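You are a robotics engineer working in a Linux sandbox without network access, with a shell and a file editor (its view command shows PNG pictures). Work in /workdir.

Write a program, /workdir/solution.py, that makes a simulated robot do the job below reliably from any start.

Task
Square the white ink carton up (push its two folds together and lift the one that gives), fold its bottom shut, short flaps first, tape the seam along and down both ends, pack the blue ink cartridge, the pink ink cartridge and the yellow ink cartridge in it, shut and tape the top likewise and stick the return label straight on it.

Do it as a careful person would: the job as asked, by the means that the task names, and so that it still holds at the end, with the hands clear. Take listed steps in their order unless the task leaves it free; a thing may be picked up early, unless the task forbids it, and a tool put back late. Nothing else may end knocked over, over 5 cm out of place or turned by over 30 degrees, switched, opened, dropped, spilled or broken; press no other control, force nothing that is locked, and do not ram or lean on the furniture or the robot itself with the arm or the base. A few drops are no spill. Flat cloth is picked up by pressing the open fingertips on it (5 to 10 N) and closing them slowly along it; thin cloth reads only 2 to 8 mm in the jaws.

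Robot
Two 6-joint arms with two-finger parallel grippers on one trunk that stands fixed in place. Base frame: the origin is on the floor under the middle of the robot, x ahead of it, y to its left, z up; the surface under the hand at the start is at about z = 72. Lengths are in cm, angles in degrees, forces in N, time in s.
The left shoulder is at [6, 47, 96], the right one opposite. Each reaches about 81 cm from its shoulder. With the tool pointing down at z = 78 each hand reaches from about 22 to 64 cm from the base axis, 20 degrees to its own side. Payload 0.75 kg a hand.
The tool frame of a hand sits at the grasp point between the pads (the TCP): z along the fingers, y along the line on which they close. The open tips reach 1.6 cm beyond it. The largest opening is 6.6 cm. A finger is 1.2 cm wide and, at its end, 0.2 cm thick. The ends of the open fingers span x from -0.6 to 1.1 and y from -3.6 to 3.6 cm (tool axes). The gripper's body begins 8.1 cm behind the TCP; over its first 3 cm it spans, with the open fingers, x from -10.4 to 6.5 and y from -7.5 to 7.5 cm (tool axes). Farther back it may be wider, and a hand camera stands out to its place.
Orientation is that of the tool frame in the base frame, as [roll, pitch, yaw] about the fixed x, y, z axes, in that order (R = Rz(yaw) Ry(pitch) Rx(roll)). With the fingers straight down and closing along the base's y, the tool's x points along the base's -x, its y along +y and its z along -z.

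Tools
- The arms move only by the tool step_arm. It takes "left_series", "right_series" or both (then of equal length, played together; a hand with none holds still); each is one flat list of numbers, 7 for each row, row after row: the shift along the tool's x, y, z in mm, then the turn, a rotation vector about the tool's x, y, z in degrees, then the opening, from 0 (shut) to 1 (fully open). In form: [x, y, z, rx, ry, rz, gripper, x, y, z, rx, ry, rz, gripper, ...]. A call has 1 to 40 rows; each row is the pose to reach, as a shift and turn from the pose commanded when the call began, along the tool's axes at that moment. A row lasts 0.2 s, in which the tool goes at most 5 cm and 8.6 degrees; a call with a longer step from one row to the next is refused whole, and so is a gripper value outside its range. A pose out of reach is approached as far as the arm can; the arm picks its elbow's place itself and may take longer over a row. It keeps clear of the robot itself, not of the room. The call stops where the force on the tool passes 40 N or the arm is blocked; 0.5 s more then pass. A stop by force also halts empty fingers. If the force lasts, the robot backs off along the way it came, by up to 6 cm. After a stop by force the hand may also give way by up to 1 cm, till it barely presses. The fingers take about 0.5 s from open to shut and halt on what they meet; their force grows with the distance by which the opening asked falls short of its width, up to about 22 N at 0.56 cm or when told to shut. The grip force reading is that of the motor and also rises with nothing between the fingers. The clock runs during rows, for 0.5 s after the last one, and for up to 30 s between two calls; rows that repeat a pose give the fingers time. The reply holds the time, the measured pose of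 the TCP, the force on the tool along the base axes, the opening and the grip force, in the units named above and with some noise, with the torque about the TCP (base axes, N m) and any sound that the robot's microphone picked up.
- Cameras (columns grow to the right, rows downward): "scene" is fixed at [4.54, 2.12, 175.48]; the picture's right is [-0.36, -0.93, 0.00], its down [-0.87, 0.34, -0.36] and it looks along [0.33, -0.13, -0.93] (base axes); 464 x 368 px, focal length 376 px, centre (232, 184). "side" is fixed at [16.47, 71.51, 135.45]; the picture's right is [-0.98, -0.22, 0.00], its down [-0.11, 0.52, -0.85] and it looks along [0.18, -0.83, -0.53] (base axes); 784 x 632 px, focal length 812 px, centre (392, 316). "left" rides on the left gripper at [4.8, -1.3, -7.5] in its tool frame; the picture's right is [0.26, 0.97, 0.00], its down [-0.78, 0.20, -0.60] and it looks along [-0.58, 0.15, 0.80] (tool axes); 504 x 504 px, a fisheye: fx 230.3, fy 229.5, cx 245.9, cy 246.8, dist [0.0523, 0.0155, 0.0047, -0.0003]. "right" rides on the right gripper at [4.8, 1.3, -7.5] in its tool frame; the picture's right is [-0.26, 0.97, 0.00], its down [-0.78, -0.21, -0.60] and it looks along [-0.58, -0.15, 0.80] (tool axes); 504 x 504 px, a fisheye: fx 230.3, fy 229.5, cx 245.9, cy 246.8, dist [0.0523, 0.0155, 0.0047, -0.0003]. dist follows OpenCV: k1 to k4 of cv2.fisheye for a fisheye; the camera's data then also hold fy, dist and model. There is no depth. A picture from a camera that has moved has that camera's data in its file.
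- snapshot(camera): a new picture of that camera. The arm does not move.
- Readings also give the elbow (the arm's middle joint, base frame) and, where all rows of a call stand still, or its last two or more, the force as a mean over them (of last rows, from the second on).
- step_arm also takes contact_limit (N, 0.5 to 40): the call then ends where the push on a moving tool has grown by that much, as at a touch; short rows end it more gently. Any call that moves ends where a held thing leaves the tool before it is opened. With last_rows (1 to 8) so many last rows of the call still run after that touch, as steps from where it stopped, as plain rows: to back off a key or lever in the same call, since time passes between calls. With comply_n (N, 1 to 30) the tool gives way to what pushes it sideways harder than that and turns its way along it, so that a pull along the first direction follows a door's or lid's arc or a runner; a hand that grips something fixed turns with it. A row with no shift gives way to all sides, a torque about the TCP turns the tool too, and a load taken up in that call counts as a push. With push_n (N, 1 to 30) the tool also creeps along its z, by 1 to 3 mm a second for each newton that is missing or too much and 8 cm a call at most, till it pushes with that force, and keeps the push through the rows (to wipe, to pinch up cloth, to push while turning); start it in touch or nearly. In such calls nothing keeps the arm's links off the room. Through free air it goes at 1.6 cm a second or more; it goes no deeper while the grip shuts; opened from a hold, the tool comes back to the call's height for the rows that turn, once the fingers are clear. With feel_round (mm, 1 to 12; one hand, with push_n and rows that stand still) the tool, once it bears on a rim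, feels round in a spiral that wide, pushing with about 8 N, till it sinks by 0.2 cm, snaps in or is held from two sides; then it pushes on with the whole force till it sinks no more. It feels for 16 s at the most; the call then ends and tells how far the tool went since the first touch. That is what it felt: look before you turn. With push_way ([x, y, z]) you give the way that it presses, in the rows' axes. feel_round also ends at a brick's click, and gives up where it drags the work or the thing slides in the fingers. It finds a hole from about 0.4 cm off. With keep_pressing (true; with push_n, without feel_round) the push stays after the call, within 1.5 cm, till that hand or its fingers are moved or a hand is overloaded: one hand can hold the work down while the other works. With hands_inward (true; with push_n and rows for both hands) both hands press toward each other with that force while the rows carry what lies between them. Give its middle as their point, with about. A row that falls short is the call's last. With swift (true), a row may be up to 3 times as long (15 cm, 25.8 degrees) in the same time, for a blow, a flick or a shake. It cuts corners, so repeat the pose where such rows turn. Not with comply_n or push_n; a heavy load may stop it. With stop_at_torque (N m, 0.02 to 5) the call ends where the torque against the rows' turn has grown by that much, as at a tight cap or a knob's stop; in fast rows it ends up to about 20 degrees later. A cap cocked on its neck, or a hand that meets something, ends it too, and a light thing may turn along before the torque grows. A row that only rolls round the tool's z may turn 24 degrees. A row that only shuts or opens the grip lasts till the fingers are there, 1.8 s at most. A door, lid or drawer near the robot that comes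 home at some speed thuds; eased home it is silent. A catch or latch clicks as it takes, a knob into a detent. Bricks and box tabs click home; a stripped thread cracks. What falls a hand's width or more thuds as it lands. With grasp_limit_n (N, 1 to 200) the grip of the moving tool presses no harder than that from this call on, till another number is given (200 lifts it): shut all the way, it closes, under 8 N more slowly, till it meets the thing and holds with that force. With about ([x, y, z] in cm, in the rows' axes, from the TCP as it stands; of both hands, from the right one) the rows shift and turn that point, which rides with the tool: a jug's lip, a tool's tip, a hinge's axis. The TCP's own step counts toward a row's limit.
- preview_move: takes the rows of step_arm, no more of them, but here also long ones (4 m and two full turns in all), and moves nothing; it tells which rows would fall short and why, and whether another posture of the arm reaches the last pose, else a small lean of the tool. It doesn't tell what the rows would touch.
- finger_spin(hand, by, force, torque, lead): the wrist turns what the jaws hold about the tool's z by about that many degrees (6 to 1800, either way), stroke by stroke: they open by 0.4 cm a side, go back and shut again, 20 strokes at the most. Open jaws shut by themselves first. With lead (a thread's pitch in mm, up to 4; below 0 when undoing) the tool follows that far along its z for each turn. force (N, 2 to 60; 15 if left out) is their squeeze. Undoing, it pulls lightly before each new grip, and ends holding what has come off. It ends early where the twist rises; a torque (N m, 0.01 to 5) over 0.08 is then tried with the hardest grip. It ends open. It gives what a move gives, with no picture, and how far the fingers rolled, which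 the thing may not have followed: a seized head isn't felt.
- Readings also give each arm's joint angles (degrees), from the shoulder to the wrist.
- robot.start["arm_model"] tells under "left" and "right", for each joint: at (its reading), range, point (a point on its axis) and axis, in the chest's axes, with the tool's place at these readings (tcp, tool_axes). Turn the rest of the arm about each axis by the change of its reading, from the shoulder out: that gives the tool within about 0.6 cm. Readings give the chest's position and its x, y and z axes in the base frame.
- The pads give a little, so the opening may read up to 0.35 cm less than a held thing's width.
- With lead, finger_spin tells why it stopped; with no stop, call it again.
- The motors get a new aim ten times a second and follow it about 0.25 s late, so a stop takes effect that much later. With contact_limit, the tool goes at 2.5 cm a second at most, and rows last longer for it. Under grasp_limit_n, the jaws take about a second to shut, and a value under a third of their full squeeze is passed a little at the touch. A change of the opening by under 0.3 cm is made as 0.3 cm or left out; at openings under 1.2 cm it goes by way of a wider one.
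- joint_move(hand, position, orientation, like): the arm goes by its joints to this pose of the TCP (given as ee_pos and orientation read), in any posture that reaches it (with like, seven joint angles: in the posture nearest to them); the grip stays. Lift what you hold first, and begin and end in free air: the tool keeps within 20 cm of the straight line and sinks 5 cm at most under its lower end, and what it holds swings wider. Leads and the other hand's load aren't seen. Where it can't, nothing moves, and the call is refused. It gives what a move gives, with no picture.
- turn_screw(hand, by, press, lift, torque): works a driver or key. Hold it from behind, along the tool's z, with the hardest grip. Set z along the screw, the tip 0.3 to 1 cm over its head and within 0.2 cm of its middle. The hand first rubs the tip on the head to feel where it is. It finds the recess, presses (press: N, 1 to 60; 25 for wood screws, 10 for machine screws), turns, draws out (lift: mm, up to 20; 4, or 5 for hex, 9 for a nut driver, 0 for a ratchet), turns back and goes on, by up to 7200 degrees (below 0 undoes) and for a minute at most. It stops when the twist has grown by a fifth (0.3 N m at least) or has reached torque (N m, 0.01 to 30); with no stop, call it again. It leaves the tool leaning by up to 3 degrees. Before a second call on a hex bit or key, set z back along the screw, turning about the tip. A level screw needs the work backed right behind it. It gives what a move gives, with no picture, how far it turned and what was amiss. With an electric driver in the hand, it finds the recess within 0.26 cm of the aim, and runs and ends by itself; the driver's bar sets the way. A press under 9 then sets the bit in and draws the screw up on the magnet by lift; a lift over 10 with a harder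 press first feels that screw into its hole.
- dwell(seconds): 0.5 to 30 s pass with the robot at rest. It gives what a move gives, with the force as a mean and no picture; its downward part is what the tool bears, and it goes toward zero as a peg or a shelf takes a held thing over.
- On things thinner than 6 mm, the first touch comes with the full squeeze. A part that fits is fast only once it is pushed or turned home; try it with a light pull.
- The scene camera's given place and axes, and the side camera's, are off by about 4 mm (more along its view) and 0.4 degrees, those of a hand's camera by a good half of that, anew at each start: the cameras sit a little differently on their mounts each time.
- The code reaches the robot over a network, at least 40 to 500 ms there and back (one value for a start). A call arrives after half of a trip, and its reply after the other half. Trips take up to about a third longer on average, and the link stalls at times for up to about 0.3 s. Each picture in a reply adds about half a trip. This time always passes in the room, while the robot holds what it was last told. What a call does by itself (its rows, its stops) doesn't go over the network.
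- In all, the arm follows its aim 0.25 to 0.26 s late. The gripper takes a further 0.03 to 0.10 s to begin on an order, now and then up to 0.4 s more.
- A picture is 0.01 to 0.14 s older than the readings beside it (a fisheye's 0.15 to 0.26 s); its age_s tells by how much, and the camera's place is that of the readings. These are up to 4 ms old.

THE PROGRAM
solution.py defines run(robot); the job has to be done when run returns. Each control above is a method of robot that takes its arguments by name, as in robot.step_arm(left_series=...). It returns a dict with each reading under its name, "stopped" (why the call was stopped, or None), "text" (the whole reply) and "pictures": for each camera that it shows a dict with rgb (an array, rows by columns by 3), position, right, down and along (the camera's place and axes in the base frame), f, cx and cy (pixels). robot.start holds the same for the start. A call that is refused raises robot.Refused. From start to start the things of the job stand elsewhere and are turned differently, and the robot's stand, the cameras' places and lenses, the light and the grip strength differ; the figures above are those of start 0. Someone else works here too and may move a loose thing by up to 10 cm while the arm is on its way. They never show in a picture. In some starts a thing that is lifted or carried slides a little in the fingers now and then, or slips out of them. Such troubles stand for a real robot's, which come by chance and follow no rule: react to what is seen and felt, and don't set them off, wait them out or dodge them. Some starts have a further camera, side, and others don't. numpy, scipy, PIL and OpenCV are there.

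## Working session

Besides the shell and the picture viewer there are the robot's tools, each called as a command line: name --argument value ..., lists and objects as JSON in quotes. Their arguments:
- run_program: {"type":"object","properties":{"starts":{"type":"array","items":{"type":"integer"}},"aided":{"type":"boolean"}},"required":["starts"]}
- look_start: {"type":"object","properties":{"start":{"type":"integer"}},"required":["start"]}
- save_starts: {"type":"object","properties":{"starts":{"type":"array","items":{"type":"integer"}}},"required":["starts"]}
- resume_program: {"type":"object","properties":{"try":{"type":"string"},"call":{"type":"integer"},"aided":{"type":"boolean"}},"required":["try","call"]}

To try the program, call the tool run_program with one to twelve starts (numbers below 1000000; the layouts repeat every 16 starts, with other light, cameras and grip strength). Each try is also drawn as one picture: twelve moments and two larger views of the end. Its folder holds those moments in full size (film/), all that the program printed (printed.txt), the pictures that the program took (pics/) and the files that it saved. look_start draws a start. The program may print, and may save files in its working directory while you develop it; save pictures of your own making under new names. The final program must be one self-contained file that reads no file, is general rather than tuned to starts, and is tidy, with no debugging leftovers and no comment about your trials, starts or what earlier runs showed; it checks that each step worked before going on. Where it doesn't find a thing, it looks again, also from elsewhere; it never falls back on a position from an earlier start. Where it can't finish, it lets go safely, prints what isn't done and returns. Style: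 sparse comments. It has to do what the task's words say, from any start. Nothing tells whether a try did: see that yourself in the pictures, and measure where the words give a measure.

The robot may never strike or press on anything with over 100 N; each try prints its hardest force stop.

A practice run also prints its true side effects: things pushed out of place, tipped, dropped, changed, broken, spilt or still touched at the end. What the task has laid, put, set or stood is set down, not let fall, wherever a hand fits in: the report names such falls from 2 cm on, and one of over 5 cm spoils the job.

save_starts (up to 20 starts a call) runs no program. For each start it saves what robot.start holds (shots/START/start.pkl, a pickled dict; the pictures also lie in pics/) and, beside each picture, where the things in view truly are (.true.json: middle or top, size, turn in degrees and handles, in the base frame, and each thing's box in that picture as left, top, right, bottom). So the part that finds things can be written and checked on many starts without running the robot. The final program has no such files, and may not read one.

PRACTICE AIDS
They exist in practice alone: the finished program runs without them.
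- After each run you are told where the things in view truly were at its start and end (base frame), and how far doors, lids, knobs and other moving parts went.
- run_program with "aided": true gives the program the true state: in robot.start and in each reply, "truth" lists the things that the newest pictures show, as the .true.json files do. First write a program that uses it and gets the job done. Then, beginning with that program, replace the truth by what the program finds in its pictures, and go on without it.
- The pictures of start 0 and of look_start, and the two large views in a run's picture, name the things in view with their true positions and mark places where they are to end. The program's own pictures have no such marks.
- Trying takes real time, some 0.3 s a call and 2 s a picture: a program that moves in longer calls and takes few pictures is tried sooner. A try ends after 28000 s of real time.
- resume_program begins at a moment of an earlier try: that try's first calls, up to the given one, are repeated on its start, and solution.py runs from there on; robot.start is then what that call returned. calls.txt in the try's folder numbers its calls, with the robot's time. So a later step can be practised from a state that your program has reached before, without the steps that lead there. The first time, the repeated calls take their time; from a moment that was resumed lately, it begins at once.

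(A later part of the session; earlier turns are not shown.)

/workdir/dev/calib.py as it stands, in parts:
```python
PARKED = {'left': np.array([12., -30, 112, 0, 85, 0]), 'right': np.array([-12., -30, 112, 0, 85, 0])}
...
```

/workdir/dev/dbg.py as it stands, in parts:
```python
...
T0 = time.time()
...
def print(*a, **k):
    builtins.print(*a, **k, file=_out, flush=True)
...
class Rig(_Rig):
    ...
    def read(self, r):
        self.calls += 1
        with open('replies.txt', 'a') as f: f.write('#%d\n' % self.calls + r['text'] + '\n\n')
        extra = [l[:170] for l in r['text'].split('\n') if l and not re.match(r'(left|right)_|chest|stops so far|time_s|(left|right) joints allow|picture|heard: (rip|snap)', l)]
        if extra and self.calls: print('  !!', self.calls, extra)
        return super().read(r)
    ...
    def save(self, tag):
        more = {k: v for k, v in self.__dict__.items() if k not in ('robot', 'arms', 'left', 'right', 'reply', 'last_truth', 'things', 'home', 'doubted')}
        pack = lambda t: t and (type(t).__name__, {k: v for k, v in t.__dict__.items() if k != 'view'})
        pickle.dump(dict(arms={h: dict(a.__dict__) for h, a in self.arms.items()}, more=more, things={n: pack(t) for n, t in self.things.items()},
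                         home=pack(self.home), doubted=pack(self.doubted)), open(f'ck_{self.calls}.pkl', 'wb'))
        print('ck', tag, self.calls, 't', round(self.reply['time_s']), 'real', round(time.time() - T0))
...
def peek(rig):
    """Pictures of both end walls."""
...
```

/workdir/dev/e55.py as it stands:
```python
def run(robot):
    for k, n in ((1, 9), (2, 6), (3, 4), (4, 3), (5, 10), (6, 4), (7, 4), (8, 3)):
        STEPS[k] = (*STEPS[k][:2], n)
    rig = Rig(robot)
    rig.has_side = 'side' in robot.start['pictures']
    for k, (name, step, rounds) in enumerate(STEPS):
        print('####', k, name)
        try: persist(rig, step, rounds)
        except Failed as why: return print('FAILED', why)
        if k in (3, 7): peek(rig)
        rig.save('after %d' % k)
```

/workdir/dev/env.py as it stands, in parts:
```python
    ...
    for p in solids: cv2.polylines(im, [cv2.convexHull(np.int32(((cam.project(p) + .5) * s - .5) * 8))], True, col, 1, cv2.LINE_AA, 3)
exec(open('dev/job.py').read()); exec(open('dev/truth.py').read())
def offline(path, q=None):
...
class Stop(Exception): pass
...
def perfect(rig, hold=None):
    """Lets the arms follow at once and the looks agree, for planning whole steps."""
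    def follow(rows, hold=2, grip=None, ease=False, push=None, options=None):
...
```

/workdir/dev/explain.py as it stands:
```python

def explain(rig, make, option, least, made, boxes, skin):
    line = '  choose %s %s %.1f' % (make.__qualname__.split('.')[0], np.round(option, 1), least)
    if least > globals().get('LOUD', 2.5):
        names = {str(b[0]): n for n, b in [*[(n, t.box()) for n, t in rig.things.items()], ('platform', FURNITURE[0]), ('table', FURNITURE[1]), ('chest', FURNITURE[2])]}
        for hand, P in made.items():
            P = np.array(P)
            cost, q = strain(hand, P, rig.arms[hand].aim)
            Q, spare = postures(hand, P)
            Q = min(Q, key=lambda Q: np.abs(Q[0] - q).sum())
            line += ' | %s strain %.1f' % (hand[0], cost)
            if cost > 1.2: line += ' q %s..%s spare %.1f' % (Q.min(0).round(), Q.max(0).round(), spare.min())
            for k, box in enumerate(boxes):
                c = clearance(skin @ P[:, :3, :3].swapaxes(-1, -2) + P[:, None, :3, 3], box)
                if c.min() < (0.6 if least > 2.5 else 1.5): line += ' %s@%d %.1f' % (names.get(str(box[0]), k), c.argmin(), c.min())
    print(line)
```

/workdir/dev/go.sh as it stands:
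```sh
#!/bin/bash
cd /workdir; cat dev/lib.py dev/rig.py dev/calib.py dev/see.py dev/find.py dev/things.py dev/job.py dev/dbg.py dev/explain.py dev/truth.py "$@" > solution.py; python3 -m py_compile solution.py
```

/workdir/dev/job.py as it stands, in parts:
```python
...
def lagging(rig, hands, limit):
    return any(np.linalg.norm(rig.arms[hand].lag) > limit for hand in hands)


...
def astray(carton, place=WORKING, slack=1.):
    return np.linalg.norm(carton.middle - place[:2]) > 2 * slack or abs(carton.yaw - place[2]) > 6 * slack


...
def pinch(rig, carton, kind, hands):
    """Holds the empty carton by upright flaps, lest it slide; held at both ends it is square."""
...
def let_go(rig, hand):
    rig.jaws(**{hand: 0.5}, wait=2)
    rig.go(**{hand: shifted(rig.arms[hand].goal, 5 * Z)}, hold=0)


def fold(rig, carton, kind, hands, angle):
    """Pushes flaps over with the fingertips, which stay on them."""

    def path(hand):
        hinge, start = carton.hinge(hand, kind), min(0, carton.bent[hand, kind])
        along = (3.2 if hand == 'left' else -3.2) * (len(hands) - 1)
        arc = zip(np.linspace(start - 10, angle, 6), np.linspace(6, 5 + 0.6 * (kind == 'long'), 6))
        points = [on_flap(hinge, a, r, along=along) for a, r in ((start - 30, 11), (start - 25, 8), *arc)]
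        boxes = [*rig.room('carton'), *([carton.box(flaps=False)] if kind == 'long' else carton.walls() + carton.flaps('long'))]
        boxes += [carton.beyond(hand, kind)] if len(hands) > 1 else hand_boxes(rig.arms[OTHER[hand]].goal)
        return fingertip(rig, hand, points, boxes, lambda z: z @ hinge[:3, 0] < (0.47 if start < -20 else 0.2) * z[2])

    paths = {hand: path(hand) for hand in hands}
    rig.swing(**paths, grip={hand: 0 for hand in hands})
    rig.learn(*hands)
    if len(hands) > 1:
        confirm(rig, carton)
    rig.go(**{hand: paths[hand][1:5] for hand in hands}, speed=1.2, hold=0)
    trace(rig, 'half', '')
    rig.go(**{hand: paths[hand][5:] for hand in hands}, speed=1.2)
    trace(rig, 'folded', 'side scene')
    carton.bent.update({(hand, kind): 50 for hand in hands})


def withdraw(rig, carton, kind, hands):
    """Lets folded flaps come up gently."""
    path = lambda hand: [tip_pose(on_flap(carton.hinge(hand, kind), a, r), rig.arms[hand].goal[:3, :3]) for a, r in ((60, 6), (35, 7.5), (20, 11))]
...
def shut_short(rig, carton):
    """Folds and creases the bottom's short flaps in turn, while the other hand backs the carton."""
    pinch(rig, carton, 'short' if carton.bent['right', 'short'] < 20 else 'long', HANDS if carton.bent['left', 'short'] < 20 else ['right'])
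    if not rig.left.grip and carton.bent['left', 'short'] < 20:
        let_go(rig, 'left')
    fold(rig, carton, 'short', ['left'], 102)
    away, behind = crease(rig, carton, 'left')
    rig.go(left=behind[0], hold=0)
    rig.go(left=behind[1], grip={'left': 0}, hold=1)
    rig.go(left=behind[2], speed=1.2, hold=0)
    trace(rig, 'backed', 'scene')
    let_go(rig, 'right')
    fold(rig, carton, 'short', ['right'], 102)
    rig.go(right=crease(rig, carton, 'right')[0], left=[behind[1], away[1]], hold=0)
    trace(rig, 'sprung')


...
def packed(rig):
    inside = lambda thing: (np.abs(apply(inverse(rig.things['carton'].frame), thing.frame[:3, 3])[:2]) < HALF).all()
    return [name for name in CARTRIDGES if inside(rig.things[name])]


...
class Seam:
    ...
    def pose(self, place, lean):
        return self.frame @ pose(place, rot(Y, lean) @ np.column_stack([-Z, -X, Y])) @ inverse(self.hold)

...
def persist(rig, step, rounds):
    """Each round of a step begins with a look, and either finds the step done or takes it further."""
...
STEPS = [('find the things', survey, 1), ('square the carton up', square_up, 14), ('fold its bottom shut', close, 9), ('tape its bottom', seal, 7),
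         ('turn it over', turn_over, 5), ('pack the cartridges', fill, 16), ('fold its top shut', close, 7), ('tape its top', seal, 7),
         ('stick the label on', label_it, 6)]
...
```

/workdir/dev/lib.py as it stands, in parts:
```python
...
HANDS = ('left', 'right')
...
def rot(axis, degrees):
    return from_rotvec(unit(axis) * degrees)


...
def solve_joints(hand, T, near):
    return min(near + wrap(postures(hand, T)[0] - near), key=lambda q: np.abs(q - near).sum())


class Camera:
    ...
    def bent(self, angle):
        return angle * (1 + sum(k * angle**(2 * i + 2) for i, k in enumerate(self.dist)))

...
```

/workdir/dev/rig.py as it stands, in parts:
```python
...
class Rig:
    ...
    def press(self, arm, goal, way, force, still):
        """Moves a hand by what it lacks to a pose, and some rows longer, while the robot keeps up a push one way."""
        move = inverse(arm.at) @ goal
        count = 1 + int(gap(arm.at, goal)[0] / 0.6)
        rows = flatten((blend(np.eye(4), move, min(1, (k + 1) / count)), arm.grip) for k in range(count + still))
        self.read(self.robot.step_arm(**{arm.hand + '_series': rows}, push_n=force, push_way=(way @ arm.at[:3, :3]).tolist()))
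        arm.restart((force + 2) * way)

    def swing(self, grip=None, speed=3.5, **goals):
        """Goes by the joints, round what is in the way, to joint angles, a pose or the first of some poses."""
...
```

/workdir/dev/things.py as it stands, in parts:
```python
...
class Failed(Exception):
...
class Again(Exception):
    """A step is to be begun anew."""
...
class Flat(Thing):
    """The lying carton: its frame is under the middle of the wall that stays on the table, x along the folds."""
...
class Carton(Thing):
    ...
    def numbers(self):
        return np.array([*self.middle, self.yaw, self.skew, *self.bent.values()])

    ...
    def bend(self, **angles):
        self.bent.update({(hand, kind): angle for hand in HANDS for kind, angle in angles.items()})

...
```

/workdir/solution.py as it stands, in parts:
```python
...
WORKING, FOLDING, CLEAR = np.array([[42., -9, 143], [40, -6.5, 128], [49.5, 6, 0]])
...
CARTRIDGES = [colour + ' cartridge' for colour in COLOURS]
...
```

```bash
cd /workdir; python3 - <<'EOF'
import re
p='dev/job.py'; s=open(p).read()
a=s.index("    pinch(rig, carton, 'short' if carton.bent['right', 'short'] < 20")
b=s.index("    fold(rig, carton, 'short', ['left'], 102)")
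s=s[:a]+"""    upright = [hand for hand in HANDS if carton.bent[hand, 'short'] < 20]
    pinch(rig, carton, 'short' if upright else 'long', upright or ['right'])
    if 'left' in upright:
        let_go(rig, 'left')
"""+s[b:]
s=s.replace("""    carton.bent.update({(hand, kind): 50 for hand in hands})
""","""    carton.bent.update({(hand, kind): 50 for hand in hands})
    if kind == 'long' and lagging(rig, hands, 3.5):
        carton.bend(short=55, long=15)
        raise Again('a long flap is caught on a short one')
""")
open(p,'w').write(s)
EOF
bash dev/go.sh dev/e55.py; cat /tmp/t3.py; cat dev/env.py; cat dev/dbg.py
```

```text
exec(open('/workdir/dev/env.py').read())
for ck in ('078_start0/ck_211.pkl', '078_start9/ck_194.pkl'):
    rig = perfect(offline(ck))
    rig.home = rig.things['gun']; rig.way_back = None
    rig.sounds = []
    rig.heard = lambda s: 1
    def see_held_gun(rig, *d):
        return pose([0.35, 0, 0.5], rot(Y, -45) @ rot(X, 180)) @ pose([18.7, -3.25, 1.45]), 45
    def T(name, f, *a):
        t = time.time(); r = rig.rows
        f(rig, *a); print('==', name, '%.1fs' % (time.time() - t), rig.rows - r, 'rows', rig.things['carton'].numbers.round())
    C = lambda: rig.things['carton']
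    rig.things['carton'] = C().at(WORKING)
    T('tape', tape, C(), rig.things['gun']); rig.swing(**PARKED)
    T('flip', flip, C()); rig.swing(**PARKED)
    while astray(C(), FOLDING): T('steer', steer, C(), FOLDING); rig.swing(**PARKED)
    T('splay', splay, C(), 'long'); rig.swing(**PARKED)
    T('splay', splay, C(), 'short'); rig.swing(**PARKED)
    for k, n in enumerate(sorted(CARTRIDGES, key=lambda n: rig.things[n].numbers[0])):
        T('pack', pack, C(), rig.things[n], -6 + 4 * k); rig.swing(**PARKED)
    print(packed(rig))
    for n in CARTRIDGES: rig.things.pop(n)
    T('shut', shut, C()); rig.swing(**PARKED)
    T('steer', steer, C()); rig.swing(**PARKED)
    T('tape', tape, C(), rig.things['gun']); rig.swing(**PARKED)
    T('stick', stick, C(), rig.things['label']); rig.swing(**PARKED)
import sys, glob, pickle, json, os, time
os.chdir('/workdir')
for _f in ('lib', 'rig', 'calib', 'see', 'find', 'things', 'explain'):
    if os.path.exists(f'dev/{_f}.py'): exec(open(f'dev/{_f}.py').read())
np.set_printoptions(precision=2, suppress=True, linewidth=200)
def loadpic(f):
    d = pickle.load(open(f, 'rb'))
    c = Camera(d['pic']); c.__dict__.update(d['cam'])
    return c, d
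def thing(d, name):
    return next((t for t in d['truth'] or [] if t['name'] == name), None)
def true_hold(d):
    t = thing(d, 'blue tape gun')
    if not t: return None
    c, h = apply(inverse(d['at']['right']), [t['centre'], t['handles'][0]])
    v = np.sign(c[1] - h[1]) * Y
    d = c - h
    u = unit([d[0], 0, d[2]])
    R = np.column_stack([u, v, np.cross(u, v)])
    R = R @ rot(Z, math.degrees(math.atan2(d @ v, d @ u) - math.atan2(1.75, 9.35)))
    return pose(c - R @ [-14.15, 5.05, 0], R)
def ring(c, r, w, n=24):
    return np.array([[c[0] + r * cos(a), c[1] + r * sin(a), w] for a in np.linspace(0, 360, n, endpoint=False)])
def dots(im, cam, P, col=(0, 0, 255), s=1):
    for p in cam.project(P): cv2.circle(im, (int((p[0] + .5) * s * 8 - 4), int((p[1] + .5) * s * 8 - 4)), 8, col, -1, cv2.LINE_AA, 3)
def edges(box, n=20):
    F, h = box
    P = []
    for a in range(3):
        for s in itertools.product((-1, 1), repeat=2):
            for t in np.linspace(-1, 1, n): P.append(np.insert(np.array(s, float), a, t) * h)
    return apply(F, P)
def sheet(ims, cols, out='/tmp/a.png'):
    ims = list(ims) + [ims[0] * 0] * (-len(ims) % cols)
    cv2.imwrite(out, np.vstack([np.hstack(ims[i:i + cols]) for i in range(0, len(ims), cols)]))
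class Fake:
    def __init__(s, q):
        s.arms = {h: Arm(h) for h in HANDS}
        for h, a in s.arms.items(): a.angles = np.array(q[h]); a.aim = a.angles
        s.things = {}; s.held = None
def shot(n):
    st = pickle.load(open(f'shots/{n}/start.pkl', 'rb'))
    T = {}
    for f in glob.glob(f'shots/{n}/pics/000_*.true.json'):
        for t in json.load(open(f))['things']: T[t['name']] = t
    return Camera(st['pictures']['scene']), dict(truth=list(T.values()), q={h: np.delete(st[h + '_joint angles'], 2) * MIRROR[h] for h in HANDS})
def outlines(im, cam, solids, col=(0, 0, 255), s=1):
    for p in solids: cv2.polylines(im, [cv2.convexHull(np.int32(((cam.project(p) + .5) * s - .5) * 8))], True, col, 1, cv2.LINE_AA, 3)
exec(open('dev/job.py').read()); exec(open('dev/truth.py').read())
def offline(path, q=None):
    d = pickle.load(open('/workdir/runs/' + path, 'rb'))
    rig = object.__new__(Rig)
    rig.arms = {h: Arm(h) for h in HANDS}; rig.left, rig.right = rig.arms.values()
    for h, a in rig.arms.items(): a.__dict__.update(d['arms'][h])
    rig.__dict__.update(d['more'])
    def unpack(p):
        if p:
            t = object.__new__(globals()[p[0]]); t.__dict__.update(p[1]); return t
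    rig.things = {n: unpack(p) for n, p in d['things'].items()}
    rig.home, rig.doubted = unpack(d['home']), unpack(d['doubted'])
    return rig
class Stop(Exception): pass
def dry(rig, step, *a):
    """Runs a step's planning only."""
    def stop(*a, **k): raise Stop
    rig.swing = stop
    try: step(rig, *a)
    except Stop: pass
def perfect(rig, hold=None):
    """Lets the arms follow at once and the looks agree, for planning whole steps."""
    def follow(rows, hold=2, grip=None, ease=False, push=None, options=None):
        for h, q in rows[-1].items():
            a = rig.arms[h]
            Q = np.array([r[h] for r in rows])
            if overrun(Q).any(): print('  !! limits', h, Q.min(0), Q.max(0))
            a.aim, a.angles = q, q - a.offset
            a.reading = chain(h, a.angles)[0]
            a.grip = (grip or {}).get(h, a.grip)
        rig.rows += len(rows) + 2 * hold
        return True
    def cross(arm, q):
        print('  cross', arm.hand); follow([{arm.hand: q}])
    rig.follow, rig.cross, rig.wait, rig.save, rig.rows = follow, cross, lambda s: None, lambda t: None, 0
    g = globals()
    g['confirm'] = g['trace'] = g['check_hold'] = g['seam_report'] = lambda *a, **k: None
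    follow([dict(PARKED)])
    return rig


import pickle, builtins, os, time
T0 = time.time()
np.set_printoptions(precision=2, suppress=True, linewidth=200)
_out = open('out.txt', 'w')
def print(*a, **k):
    builtins.print(*a, **k, file=_out, flush=True)
_Rig = Rig
class Rig(_Rig):
    calls = -1
    ignore = ()
    has_side = False
    quiet = False
    last_truth = {}
    def read(self, r):
        self.calls += 1
        with open('replies.txt', 'a') as f: f.write('#%d\n' % self.calls + r['text'] + '\n\n')
        extra = [l[:170] for l in r['text'].split('\n') if l and not re.match(r'(left|right)_|chest|stops so far|time_s|(left|right) joints allow|picture|heard: (rip|snap)', l)]
        if extra and self.calls: print('  !!', self.calls, extra)
        return super().read(r)
    def plan(self, goals, speed, turn):
        rows = super().plan(goals, speed, turn)
        for h in goals:
            Q = np.array([r[h] for r in rows])
            if overrun(Q).any(): print('  !! limits', h, Q.min(0), Q.max(0))
            P = np.array([apply(chain(h, q)[0], hull(self.arms[h].grip)) for q in Q])
            boxes = {'platform': (pose([-10, 0, 80]), np.array([25, 70, 3.5]))}
            c = clearance(P, boxes['platform'])
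            if c.min() < 0.3: print('  !! near platform', h, '%.1f' % c.min())
        return rows
    def snap(self, cam, tag):
        r = self.robot.snapshot(camera=cam)
        p = r['pictures'][cam]
        self.calls += 1
        self.last_truth = r
        pickle.dump(dict(cam=self.placed(cam, p).__dict__, pic=p, at={h: a.at for h, a in self.arms.items()}, q={h: a.q for h, a in self.arms.items()}, truth=r.get('truth')), open(f'{tag}_{cam}.pkl', 'wb'))
        cv2.imwrite(f'{tag}_{cam}.png', p['rgb'][..., ::-1])
        return r
    def picture(self, cam):
        return self.placed(cam, self.snap(cam, 'p%03d' % (self.calls + 1))['pictures'][cam])
    def save(self, tag):
        more = {k: v for k, v in self.__dict__.items() if k not in ('robot', 'arms', 'left', 'right', 'reply', 'last_truth', 'things', 'home', 'doubted')}
        pack = lambda t: t and (type(t).__name__, {k: v for k, v in t.__dict__.items() if k != 'view'})
        pickle.dump(dict(arms={h: dict(a.__dict__) for h, a in self.arms.items()}, more=more, things={n: pack(t) for n, t in self.things.items()},
                         home=pack(self.home), doubted=pack(self.doubted)), open(f'ck_{self.calls}.pkl', 'wb'))
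        print('ck', tag, self.calls, 't', round(self.reply['time_s']), 'real', round(time.time() - T0))
    def load(self, path):
        d = pickle.load(open('/workdir/runs/' + path, 'rb'))
        for h, a in self.arms.items():
            for k in set(d['arms'][h]) - {'reading', 'angles', 'opening', 'force'}: setattr(a, k, d['arms'][h][k])
        self.__dict__.update(d['more'])
        def unpack(p):
            if p:
                t = object.__new__(globals()[p[0]]); t.__dict__.update(p[1]); return t
        self.things = {n: unpack(p) for n, p in d['things'].items()}
        self.home, self.doubted = unpack(d['home']), unpack(d['doubted'])
        return self
SHORT = {'left wall': 'LW', 'right wall': 'RW', 'back wall': 'BW', 'left bottom flap': 'lb', 'right bottom flap': 'rb', 'front bottom flap': 'fb', 'back bottom flap': 'bb', 'left top flap': 'lt', 'right top flap': 'rt', 'front top flap': 'ft', 'back top flap': 'bt'}
def state(r):
    s = ''
    for t in sorted(r.get('truth') or [], key=lambda t: t['name']):
        n = t['name'].replace('white ink carton', '').strip()
        if n in SHORT and round(t['now']) and n not in ('back wall', 'right wall'): s += ' %s=%d' % (SHORT[n], round(t['now']))
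        elif n == '': s += ' C=%s/%d/%d' % (t['centre'], t['yaw'], t['tilt'])
    return s
def rep(rig, tag, cam=None, hands=HANDS, frame=np.eye(4)):
    r = rig.reply
    for c in (cam or '').split(): r = rig.snap(c, tag)
    f = lambda v, n=1: ','.join('%.*f' % (n, x) for x in v)
    print(tag, *['%s %s lag %s F %s |' % (h[0], f(apply(inverse(frame), rig.arms[h].tip)), f(rig.arms[h].lag @ frame[:3, :3]), f(rig.arms[h].force, 0)) for h in hands], state(r))
def thing(r, name):
    for t in r['truth']:
        if t['name'] == name: return t
def gun_in_tool(rig, r):
    t = thing(r, 'blue tape gun')
    c, h = apply(inverse(rig.right.at), [t['centre'], t['handles'][0]])
    side = np.sign(c[1] - h[1])
    d = c - h
    u = unit([d[0], 0, d[2]])
    v = side * Y
    R = np.column_stack([u, v, np.cross(u, v)])
    a = math.degrees(math.atan2(d @ v, d @ u) - math.atan2(1.75, 9.35))
    R = R @ rot(Z, a)
    return pose(c - R @ [-13.75, 5.1, 0], R)
def trace(rig, tag, cam='scene'):
    if rig.quiet: cam = ''
    cam = ' '.join(c for c in cam.split() if c != 'side' or rig.has_side)
    rep(rig, '%03d%s' % (rig.calls, tag.replace(' ', '')), cam)
def report(rig, what, thing, guess, how):
    if thing is None: return print('  !!', what, guess.name, 'not seen %.2f' % rig.fitted)
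    print(what, 'q%.2f' % thing.quality, compare(rig.last_truth.get('truth'), thing), '| off', ','.join('%.1f' % v for v in thing.numbers[:3] - guess.numbers[:3]), how or '')
def run_steps(rig, first=0, last=99):
    if not first: rig.has_side = 'side' in rig.robot.start['pictures']
    for k, (name, step, rounds) in enumerate(STEPS):
        if first <= k <= last:
            print('####', k, name)
            rig.step = k
            try: persist(rig, step, rounds)
            except Failed as why: return print('FAILED', why)
            rig.save('after %d' % k)
def seam_report(seam, goal, push):
    rig = seam.rig
    G = inverse(seam.frame) @ rig.right.at @ seam.hold
    f = lambda v, n=1: ','.join('%.*f' % (n, x) for x in v)
    print(' %d %s p%s at %s ang %.0f,%.0f,%.0f' % (rig.calls, f(goal), f(push[::2], 0), f(seam.at), math.degrees(math.atan2(-G[0, 0], -G[2, 0])), math.degrees(math.asin(G[1, 0])), math.degrees(math.asin(G[1, 1]))),
          'lag', f(seam.lag), 'fit', f(rig.fitted[[0, 2, 3]], 0), f(rig.fitted[4:6]), '%.2f' % rig.fitted[6], 'o%.2f F' % rig.right.opening, f(rig.right.force @ seam.frame[:3, :3], 0), *''.join(rig.sounds).replace(',', '').split())
def peek(rig):
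    """Pictures of both end walls."""
    carton = rig.things['carton']
    for hand in HANDS:
        F = carton.frame @ FACING[hand]
        def stages(d, az, tilt, roll):
            R = toward(az, tilt, roll)
            return {hand: [F @ tip_pose([11 + d, 0, 9], R)]}
        look = lambda d, az, tilt, roll: 5 * (1 - toward(az, tilt, roll) @ [-0.58, 0, 0.8] @ unit([-d, 0, -18]))
        option, cost = choose(rig, itertools.product((9, 12), range(0, 360, 30), (0, 20, 40), range(0, 360, 30)), stages, rig.room(), 1, dislike=look)
        rig.swing(**stages(*option), grip={hand: 1})
        rig.snap(hand, '%03dpeek' % rig.calls)
        rig.swing(**PARKED)
```

```bash
cd /workdir; python3 - <<'EOF'
p='dev/env.py'; s=open(p).read()
s=s.replace("    for h, a in rig.arms.items(): a.__dict__.update(d['arms'][h])\n","    for h, a in rig.arms.items(): a.adrift = False; a.__dict__.update(d['arms'][h])\n")
s=s.replace("    rig.follow, rig.cross,","    def press(arm, goal, way, force, still):\n        follow([{arm.hand: solve_joints(arm.hand, goal, arm.q)}])\n    rig.press = press\n    rig.follow, rig.cross,")
open(p,'w').write(s)
EOF
cat > /tmp/t5.py <<'EOF'
exec(open('/workdir/dev/env.py').read())
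import glob
for ck in ('082_start0/ck_184.pkl',):
    rig = perfect(offline(ck))
    rig.home = rig.things['gun']; rig.way_back = None
    rig.sounds = []
    rig.heard = lambda s: s == 'rip'
    def see_held_gun(rig, *d):
        return pose([0.35, 0, 0.5], rot(Y, -45) @ rot(X, 180)) @ pose([18.7, -3.25, 1.45]), 45
    def T(name, f, *a):
        t = time.time(); r = rig.rows
        f(rig, *a); print('==', name, '%.1fs' % (time.time() - t), rig.rows - r, 'rows', rig.things['carton'].numbers.round())
    C = lambda: rig.things['carton']
    rig.things['carton'] = Flat(45, 4, 5)
    T('squeeze', squeeze, C()); rig.swing(**PARKED)
    T('stand', stand, C()); rig.swing(**PARKED)
    T('overbend', overbend, C()); rig.swing(**PARKED)
    T('carry', carry, C(), FOLDING); rig.swing(**PARKED)
    T('shut_short', shut_short, C()); rig.swing(**PARKED)
    T('shut', shut, C()); rig.swing(**PARKED)
    T('steer', steer, C()); rig.swing(**PARKED)
    T('tape', tape, C(), rig.things['gun']); rig.swing(**PARKED)
    T('flip', flip, C()); rig.swing(**PARKED)
    while astray(C(), FOLDING): T('steer', steer, C(), FOLDING); rig.swing(**PARKED)
    T('splay', splay, C(), 'long'); rig.swing(**PARKED)
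    T('splay', splay, C(), 'short'); rig.swing(**PARKED)
    for k, n in enumerate(sorted(CARTRIDGES, key=lambda n: rig.things[n].numbers[0])):
        T('pack', pack, C(), rig.things[n], -6 + 4 * k); rig.swing(**PARKED)
    print(packed(rig))
    for n in CARTRIDGES: rig.things.pop(n)
    T('shut', shut, C()); rig.swing(**PARKED)
    T('steer', steer, C()); rig.swing(**PARKED)
    T('tape', tape, C(), rig.things['gun']); rig.swing(**PARKED)
    T('stick', stick, C(), rig.things['label']); rig.swing(**PARKED)
EOF
time python3 /tmp/t5.py 2>&1 | cut -c1-190 | tail -70
```

```text
  choose squeeze [ 0 90] 0.2
  choose squeeze [ 0 44 90] 8.4 | l strain 0.7 chest@1 -1.4 9@4 0.4
  choose draw [280   5 180] 0.7
  choose draw [40 14  0] 0.3
== squeeze 2.9s 57 rows [50.  6.  0.  2.]
  choose stand [ 20  30 -90   0] 12.1 | r strain 1.1 platform@1 0.5 table@2 -1.9 chest@0 0.5
== stand 0.4s 123 rows [42. -6. 90. 45.  0.  0.  0.  0.]
  choose overbend [65  0] 1.1
  cross left
== overbend 0.2s 131 rows [41. -8. 74. 90.  0.  0.  0.  0.]
  cross left
  choose carry [ 0.  -3.  24.   0.  54.4] 1.1
  choose carry [  0.    0.    0.  180.   54.4] 0.3
== carry 0.2s 79 rows [ 40.  -6. 128.  90.   0.   0.   0.   0.]
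  choose pinch [  0   0 180] 0.6
  choose pinch [0 8 0] 0.3
  choose fingertip [300  13 270] 0.3
  choose crease [90  8  2] 1.1
  choose fingertip [120  13 120] 0.9
  choose crease [90  8  2] 0.6
== shut_short 1.8s 276 rows [ 40.  -6. 128.  90.  95.   0.  95.   0.]
  choose pinch [  0   0 180] 1.0
  choose fingertip [270  50 180] 1.0
  choose fingertip [90 31  0] 0.3
== shut 0.7s 148 rows [ 40.  -6. 128.  90.  88.  52.  88.  52.]
  choose steer [-1.  1. 40.  0.] 0.6
== steer 0.4s 45 rows [ 40. -10. 139.  90.  88.  52.  88.  52.]
  choose gun_path [-10   0] 2.3
  choose gun_path [-10   0] 2.0
== tape 1.6s 492 rows [ 40. -10. 139.  90.  90.  90.  90.  90.]
  choose flip [ 55  43  -7  -1 100] 2.5
== flip 0.6s 119 rows [43. -7. 65. 90.  0.  0.  0.  0.]
  choose steer [  1.    0.6  50.  -20. ] 7.9 | l strain 0.7 | r strain 1.1
  cross left
== steer 0.4s 67 rows [ 40.  -6. 103.  90.   0.   0.   0.   0.]
  cross left
  choose steer [-1.  1. 40. 20.] 1.3
  cross right
== steer 0.4s 57 rows [ 40.  -6. 128.  90.   0.   0.   0.   0.]
  cross right
  choose fingertip [270  31 210] 1.5
  choose fingertip [ 15  31 270] 0.4
== splay 1.0s 61 rows [ 40.  -6. 128.  90.   0. -38.   0. -38.]
  choose fingertip [315  13  60] 0.3
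  choose fingertip [90 13 60] 0.2
== splay 0.4s 61 rows [ 40.  -6. 128.  90. -45. -38. -45. -38.]
  choose pack [-90   5   0   0   0] 2.3
== pack 0.2s 122 rows [ 40.  -6. 128.  90. -45. -38. -45. -38.]
  choose pack [ 90  10   0   1 180] 0.7
== pack 0.6s 132 rows [ 40.  -6. 128.  90. -45. -38. -45. -38.]
  choose pack [-90  10   0  -1   0] 0.7
== pack 0.2s 117 rows [ 40.  -6. 128.  90. -45. -38. -45. -38.]
['blue cartridge', 'pink cartridge', 'yellow cartridge']
  choose fingertip [270  31 270] 0.4
  choose fingertip [120  31 120] 0.5
  choose crease [90  8  0] 0.5
  choose fingertip [285  60 180] 3.2 | l strain 0.4 leaflet@0 0.1 6@7 0.6
  cross left
  choose fingertip [90 40 90] 0.6
== shut 1.2s 255 rows [ 40.  -6. 128.  90.  88.  52.  88.  52.]
  cross left
  choose steer [-1.  1. 40.  0.] 0.7
== steer 0.4s 46 rows [ 40. -10. 139.  90.  88.  52.  88.  52.]
  choose gun_path [-10   0] 2.3
  choose gun_path [-10   0] 2.0
== tape 0.9s 481 rows [ 40. -10. 139.  90.  90.  90.  90.  90.]
  choose stick [90 35] 0.9
  choose stick [ 10 180] 0.4
== stick 0.1s 255 rows [ 40. -10. 139.  90.  90.  90.  90.  90.]
real	0m16.177s
user	0m16.095s
sys	0m0.114s
```

```bash
cd /workdir; cat > dev/e58.py <<'EOF'
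def run(robot):
    for k, n in ((1, 9), (2, 6), (3, 4), (4, 3), (5, 11), (6, 4), (7, 4), (8, 3)):
        STEPS[k] = (*STEPS[k][:2], n)
    rig = Rig(robot)
    rig.has_side = 'side' in robot.start['pictures']
    for k, (name, step, rounds) in enumerate(STEPS):
        print('####', k, name)
        def timed(rig):
            if time.time() - T0 > 4500: raise Failed('real time')
            return step(rig)
        try: persist(rig, timed, rounds)
        except Failed as why: return print('FAILED', why)
        if k in (3, 7): peek(rig)
        rig.save('after %d' % k)
EOF
bash dev/go.sh dev/e58.py
```

```text
(no output)
```

run_program --starts '[0,1,2,3,4,5,6,7,9,10,12,13]' --aided true

```text
start 0: the program ran to its end; ended at 1129 s after 456 calls; force stops 0; side effects: none; picture: runs/085_start0/film.png
truly, at the start (base frame, cm): white ink carton middle [37.8, 0.0, 72.2], turned -90.0 degrees; blue ink cartridge middle [24.3, -34.0, 74.6], turned 3.0 degrees; white ink carton inside top [33.3, 0.0, 79.8], turned -90.0 degrees; pink ink cartridge middle [45.3, -34.6, 74.6], turned -123.0 degrees; yellow ink cartridge middle [35.0, -33.7, 74.6], turned 21.0 degrees; return label middle [45.3, 25.5, 79.5], turned -90.0 degrees; white ink carton left wall middle [37.8, 3.5, 72.8], turned to 2.0 degrees (shut 90.0, open 0.0); white ink carton left bottom flap middle [29.3, 3.5, 72.8], turned to 0.0 degrees (shut 90.0, open 0.0); white ink carton front bottom flap middle [28.9, 0.0, 72.2], turned to 0.0 degrees (shut 90.0, open 0.0); white ink carton left top flap middle [46.3, 3.5, 72.8], turned to 0.0 degrees (shut 90.0, open 0.0); blue tape gun middle [41.2, -47.3, 74.9], turned -2.0 degrees; white ink carton front top flap middle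 [46.7, 0.0, 72.2], turned to 0.0 degrees (shut 90.0, open 0.0); white ink carton right bottom flap middle [29.3, -18.5, 72.4], turned to -0.0 degrees (shut 90.0, open 0.0); white ink carton back wall middle [37.8, -15.0, 73.1], turned to 178.0 degrees (shut 90.0, open 0.0); white ink carton back bottom flap middle [28.9, -15.0, 73.1], turned to 0.0 degrees (shut 90.0, open 0.0); label feeder middle [47.9, 25.5, 75.7], turned -90.0 degrees
truly, at the end (base frame, cm): white ink carton middle [43.5, -3.2, 77.2], turned -52.0 degrees; blue ink cartridge middle [21.6, -43.0, 74.6], turned 2.0 degrees; white ink carton inside top [37.4, -7.9, 72.8], turned -52.0 degrees; pink ink cartridge middle [45.3, -34.6, 74.6], turned -123.0 degrees; yellow ink cartridge middle [35.0, -33.7, 74.6], turned 21.0 degrees; return label middle [45.3, 25.5, 79.5], turned -90.0 degrees; blue tape gun middle [41.8, -46.5, 74.9], turned 8.0 degrees; white ink carton back top flap middle [30.0, -14.4, 85.5], turned to -34.0 degrees (shut 90.0, open 0.0); white ink carton right top flap middle [46.3, -19.2, 84.5], turned to -47.6 degrees (shut 90.0, open 0.0); white ink carton back wall middle [31.7, -13.1, 77.2], turned to 92.6 degrees (shut 90.0, open 0.0); white ink carton right wall middle [44.4, -17.1, 77.2], turned to 87.4 degrees (shut 90.0, open 0.0); white ink carton back bottom flap middle [34.8, -10.8, 72.2], turned to 90.3 degrees (shut 90.0, open 0.0); white ink carton right bottom flap middle [42.0, -14.1, 72.8], turned to 93.4 degrees (shut 90.0, open 0.0)
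truly, parts that move: white ink carton left wall turns from 90 (shut) to 0 (open) degrees: 2 at the start, 2 to 132.7 on the way, 87.4 at the end; white ink carton left bottom flap turns from 90 (shut) to 0 (open) degrees: 0 at the start, -0.3 to 164.5 on the way, 95.6 at the end; white ink carton front bottom flap turns from 90 (shut) to 0 (open) degrees: 0 at the start, -2 to 90.5 on the way, 90.3 at the end; white ink carton left top flap turns from 90 (shut) to 0 (open) degrees: 0 at the start, -85.4 to 0 on the way, -49.1 at the end; white ink carton front top flap turns from 90 (shut) to 0 (open) degrees: 0 at the start, -75.8 to 1.7 on the way, -43.1 at the end; white ink carton right bottom flap turns from 90 (shut) to 0 (open) degrees: -0 at the start, -0.5 to 156.4 on the way, 93.4 at the end; white ink carton back wall turns from 90 (shut) to 0 (open) degrees: 178 at the start, 47.3 to 178 on the way, 92.6 at the end; white ink carton back bottom flap turns from 90 (shut) to 0 (open) degrees: 0 at the start, -4.7 to 90.5 on the way, 90.3 at the end

start 1: the program ran to its end; ended at 1683 s after 602 calls; force stops 0; side effects: none; picture: runs/085_start1/film.png
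truly, at the start (base frame, cm): blue ink cartridge middle [34.6, -33.9, 74.6], turned -19.0 degrees; white ink carton inside top [35.4, 3.7, 79.8], turned -88.0 degrees; pink ink cartridge middle [41.3, -33.9, 74.6], turned 9.0 degrees; yellow ink cartridge middle [54.3, -31.0, 74.6], turned 166.0 degrees; return label middle [67.1, 24.5, 79.5], turned -88.0 degrees; white ink carton left bottom flap middle [31.3, 7.1, 72.8], turned to 0.0 degrees (shut 90.0, open 0.0); white ink carton left wall middle [39.8, 7.3, 72.8], turned to 2.0 degrees (shut 90.0, open 0.0); white ink carton front bottom flap middle [31.0, 3.6, 72.2], turned to 0.0 degrees (shut 90.0, open 0.0); white ink carton left top flap middle [48.3, 7.5, 72.8], turned to 0.0 degrees (shut 90.0, open 0.0); white ink carton back bottom flap middle [31.4, -11.4, 73.1], turned to 0.0 degrees (shut 90.0, open 0.0); white ink carton back wall middle [40.3, -11.2, 73.1], turned to 178.0 degrees (shut 90.0, open 0.0); white ink carton front top flap middle [48.7, 4.0, 72.2], turned to 0.0 degrees (shut 90.0, open 0.0); white ink carton back top flap middle [49.2, -10.9, 73.1], turned to 0.0 degrees (shut 90.0, open 0.0)
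truly, at the end (base frame, cm): white ink carton middle [43.9, -4.4, 77.4], turned -41.0 degrees; pink ink cartridge middle [40.3, -11.9, 75.0], turned 141.0 degrees; yellow ink cartridge middle [37.4, -9.2, 75.0], turned 140.0 degrees; return label middle [67.1, 24.5, 79.5], turned -88.0 degrees; white ink carton left top flap middle [33.5, -5.4, 81.5], turned to 96.6 degrees (shut 90.0, open 0.0); white ink carton front top flap middle [41.8, -6.7, 84.7], turned to 53.2 degrees (shut 90.0, open 0.0); white ink carton back top flap middle [36.2, -14.1, 84.6], turned to 52.9 degrees (shut 90.0, open 0.0); white ink carton left wall middle [30.6, -3.0, 77.3], turned to 87.5 degrees (shut 90.0, open 0.0); white ink carton right top flap middle [44.4, -15.3, 82.1], turned to 88.7 degrees (shut 90.0, open 0.0); white ink carton back wall middle [34.2, -16.3, 77.2], turned to 92.5 degrees (shut 90.0, open 0.0); blue tape gun middle [62.5, -44.9, 74.9], turned 13.0 degrees; white ink carton left bottom flap middle [33.6, -5.3, 72.6], turned to 89.7 degrees (shut 90.0, open 0.0); white ink carton front bottom flap middle [41.4, -7.2, 72.2], turned to 89.6 degrees (shut 90.0, open 0.0); white ink carton back bottom flap middle [36.7, -13.4, 72.2], turned to 89.6 degrees (shut 90.0, open 0.0); white ink carton right wall middle [47.4, -17.7, 77.3], turned to 87.5 degrees (shut 90.0, open 0.0); carton leaflet middle [81.5, -13.2, 85.3], turned -77.0 degrees
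truly, parts that move: white ink carton left bottom flap turns from 90 (shut) to 0 (open) degrees: 0 at the start, -0.3 to 160 on the way, 89.7 at the end; white ink carton left wall turns from 90 (shut) to 0 (open) degrees: 2 at the start, 2 to 132.5 on the way, 87.5 at the end; white ink carton front bottom flap turns from 90 (shut) to 0 (open) degrees: 0 at the start, -2.1 to 90.4 on the way, 89.6 at the end; white ink carton left top flap turns from 90 (shut) to 0 (open) degrees: 0 at the start, -87.7 to 160.1 on the way, 96.6 at the end; white ink carton back bottom flap turns from 90 (shut) to 0 (open) degrees: 0 at the start, -2.2 to 90.4 on the way, 89.6 at the end; white ink carton back wall turns from 90 (shut) to 0 (open) degrees: 178 at the start, 47.5 to 178 on the way, 92.5 at the end; white ink carton front top flap turns from 90 (shut) to 0 (open) degrees: 0 at the start, -72.8 to 90.5 on the way, 53.2 at the end; white ink carton back top flap turns from 90 (shut) to 0 (open) degrees: 0 at the start, -63.9 to 90.3 on the way, 52.9 at the end

start 2: the program ran to its end; ended at 1445 s after 630 calls; force stops 0; side effects: none; picture: runs/085_start2/film.png
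truly, at the start (base frame, cm): white ink carton middle [42.8, 0.0, 72.2], turned -90.0 degrees; blue ink cartridge middle [35.4, -32.3, 74.6], turned -170.0 degrees; white ink carton inside top [38.3, 0.0, 79.8], turned -90.0 degrees; pink ink cartridge middle [52.5, -31.2, 74.6], turned -60.0 degrees; yellow ink cartridge middle [42.7, -34.0, 74.6], turned 2.0 degrees; return label middle [50.3, 25.5, 79.5], turned -90.0 degrees; white ink carton left bottom flap middle [34.3, 3.5, 72.8], turned to 0.0 degrees (shut 90.0, open 0.0); white ink carton front bottom flap middle [33.9, 0.0, 72.2], turned to 0.0 degrees (shut 90.0, open 0.0); white ink carton left wall middle [42.8, 3.5, 72.8], turned to 2.0 degrees (shut 90.0, open 0.0); white ink carton left top flap middle [51.3, 3.5, 72.8], turned to 0.0 degrees (shut 90.0, open 0.0); white ink carton front top flap middle [51.7, 0.0, 72.2], turned to 0.0 degrees (shut 90.0, open 0.0); white ink carton back bottom flap middle [33.9, -15.0, 73.1], turned to 0.0 degrees (shut 90.0, open 0.0); white ink carton back wall middle [42.8, -15.0, 73.1], turned to 178.0 degrees (shut 90.0, open 0.0); blue tape gun middle [46.2, -47.3, 74.9], turned -2.0 degrees; white ink carton back top flap middle [51.7, -15.0, 73.1], turned to 0.0 degrees (shut 90.0, open 0.0); label feeder middle [52.9, 25.5, 75.7], turned -90.0 degrees
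truly, at the end (base frame, cm): white ink carton middle [43.9, -3.5, 77.2], turned -42.0 degrees; yellow ink cartridge middle [40.7, -10.5, 74.9], turned -39.0 degrees; return label middle [50.3, 25.5, 79.5], turned -90.0 degrees; white ink carton front top flap middle [41.3, -6.3, 82.3], turned to 90.3 degrees (shut 90.0, open 0.0); white ink carton left top flap middle [33.6, -4.4, 81.6], turned to 94.5 degrees (shut 90.0, open 0.0); white ink carton back top flap middle [36.7, -12.5, 82.3], turned to 90.2 degrees (shut 90.0, open 0.0); white ink carton right top flap middle [44.4, -14.5, 81.9], turned to 90.0 degrees (shut 90.0, open 0.0); white ink carton left wall middle [30.7, -2.0, 77.2], turned to 87.4 degrees (shut 90.0, open 0.0); blue tape gun middle [46.5, -46.6, 74.9], turned 7.0 degrees; white ink carton front bottom flap middle [41.3, -6.3, 72.2], turned to 90.0 degrees (shut 90.0, open 0.0); white ink carton left bottom flap middle [33.6, -4.4, 72.5], turned to 89.7 degrees (shut 90.0, open 0.0); white ink carton back wall middle [34.1, -15.4, 77.2], turned to 92.6 degrees (shut 90.0, open 0.0); white ink carton back bottom flap middle [36.7, -12.5, 72.2], turned to 90.0 degrees (shut 90.0, open 0.0); white ink carton right wall middle [47.4, -16.9, 77.2], turned to 87.4 degrees (shut 90.0, open 0.0); label feeder middle [52.9, 25.5, 75.7], turned -90.0 degrees; carton leaflet middle [78.7, -7.5, 85.3], turned -90.0 degrees
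truly, parts that move: white ink carton left bottom flap turns from 90 (shut) to 0 (open) degrees: 0 at the start, -0.9 to 161.1 on the way, 89.7 at the end; white ink carton front bottom flap turns from 90 (shut) to 0 (open) degrees: 0 at the start, -2.1 to 90.4 on the way, 90 at the end; white ink carton left wall turns from 90 (shut) to 0 (open) degrees: 2 at the start, 2 to 133.1 on the way, 87.4 at the end; white ink carton left top flap turns from 90 (shut) to 0 (open) degrees: 0 at the start, -85.8 to 157.9 on the way, 94.5 at the end; white ink carton front top flap turns from 90 (shut) to 0 (open) degrees: 0 at the start, -69.8 to 90.4 on the way, 90.3 at the end; white ink carton back bottom flap turns from 90 (shut) to 0 (open) degrees: 0 at the start, -2.1 to 90.3 on the way, 90 at the end; white ink carton back wall turns from 90 (shut) to 0 (open) degrees: 178 at the start, 46.9 to 178 on the way, 92.6 at the end; white ink carton back top flap turns from 90 (shut) to 0 (open) degrees: 0 at the start, -62.2 to 90.3 on the way, 90.2 at the end

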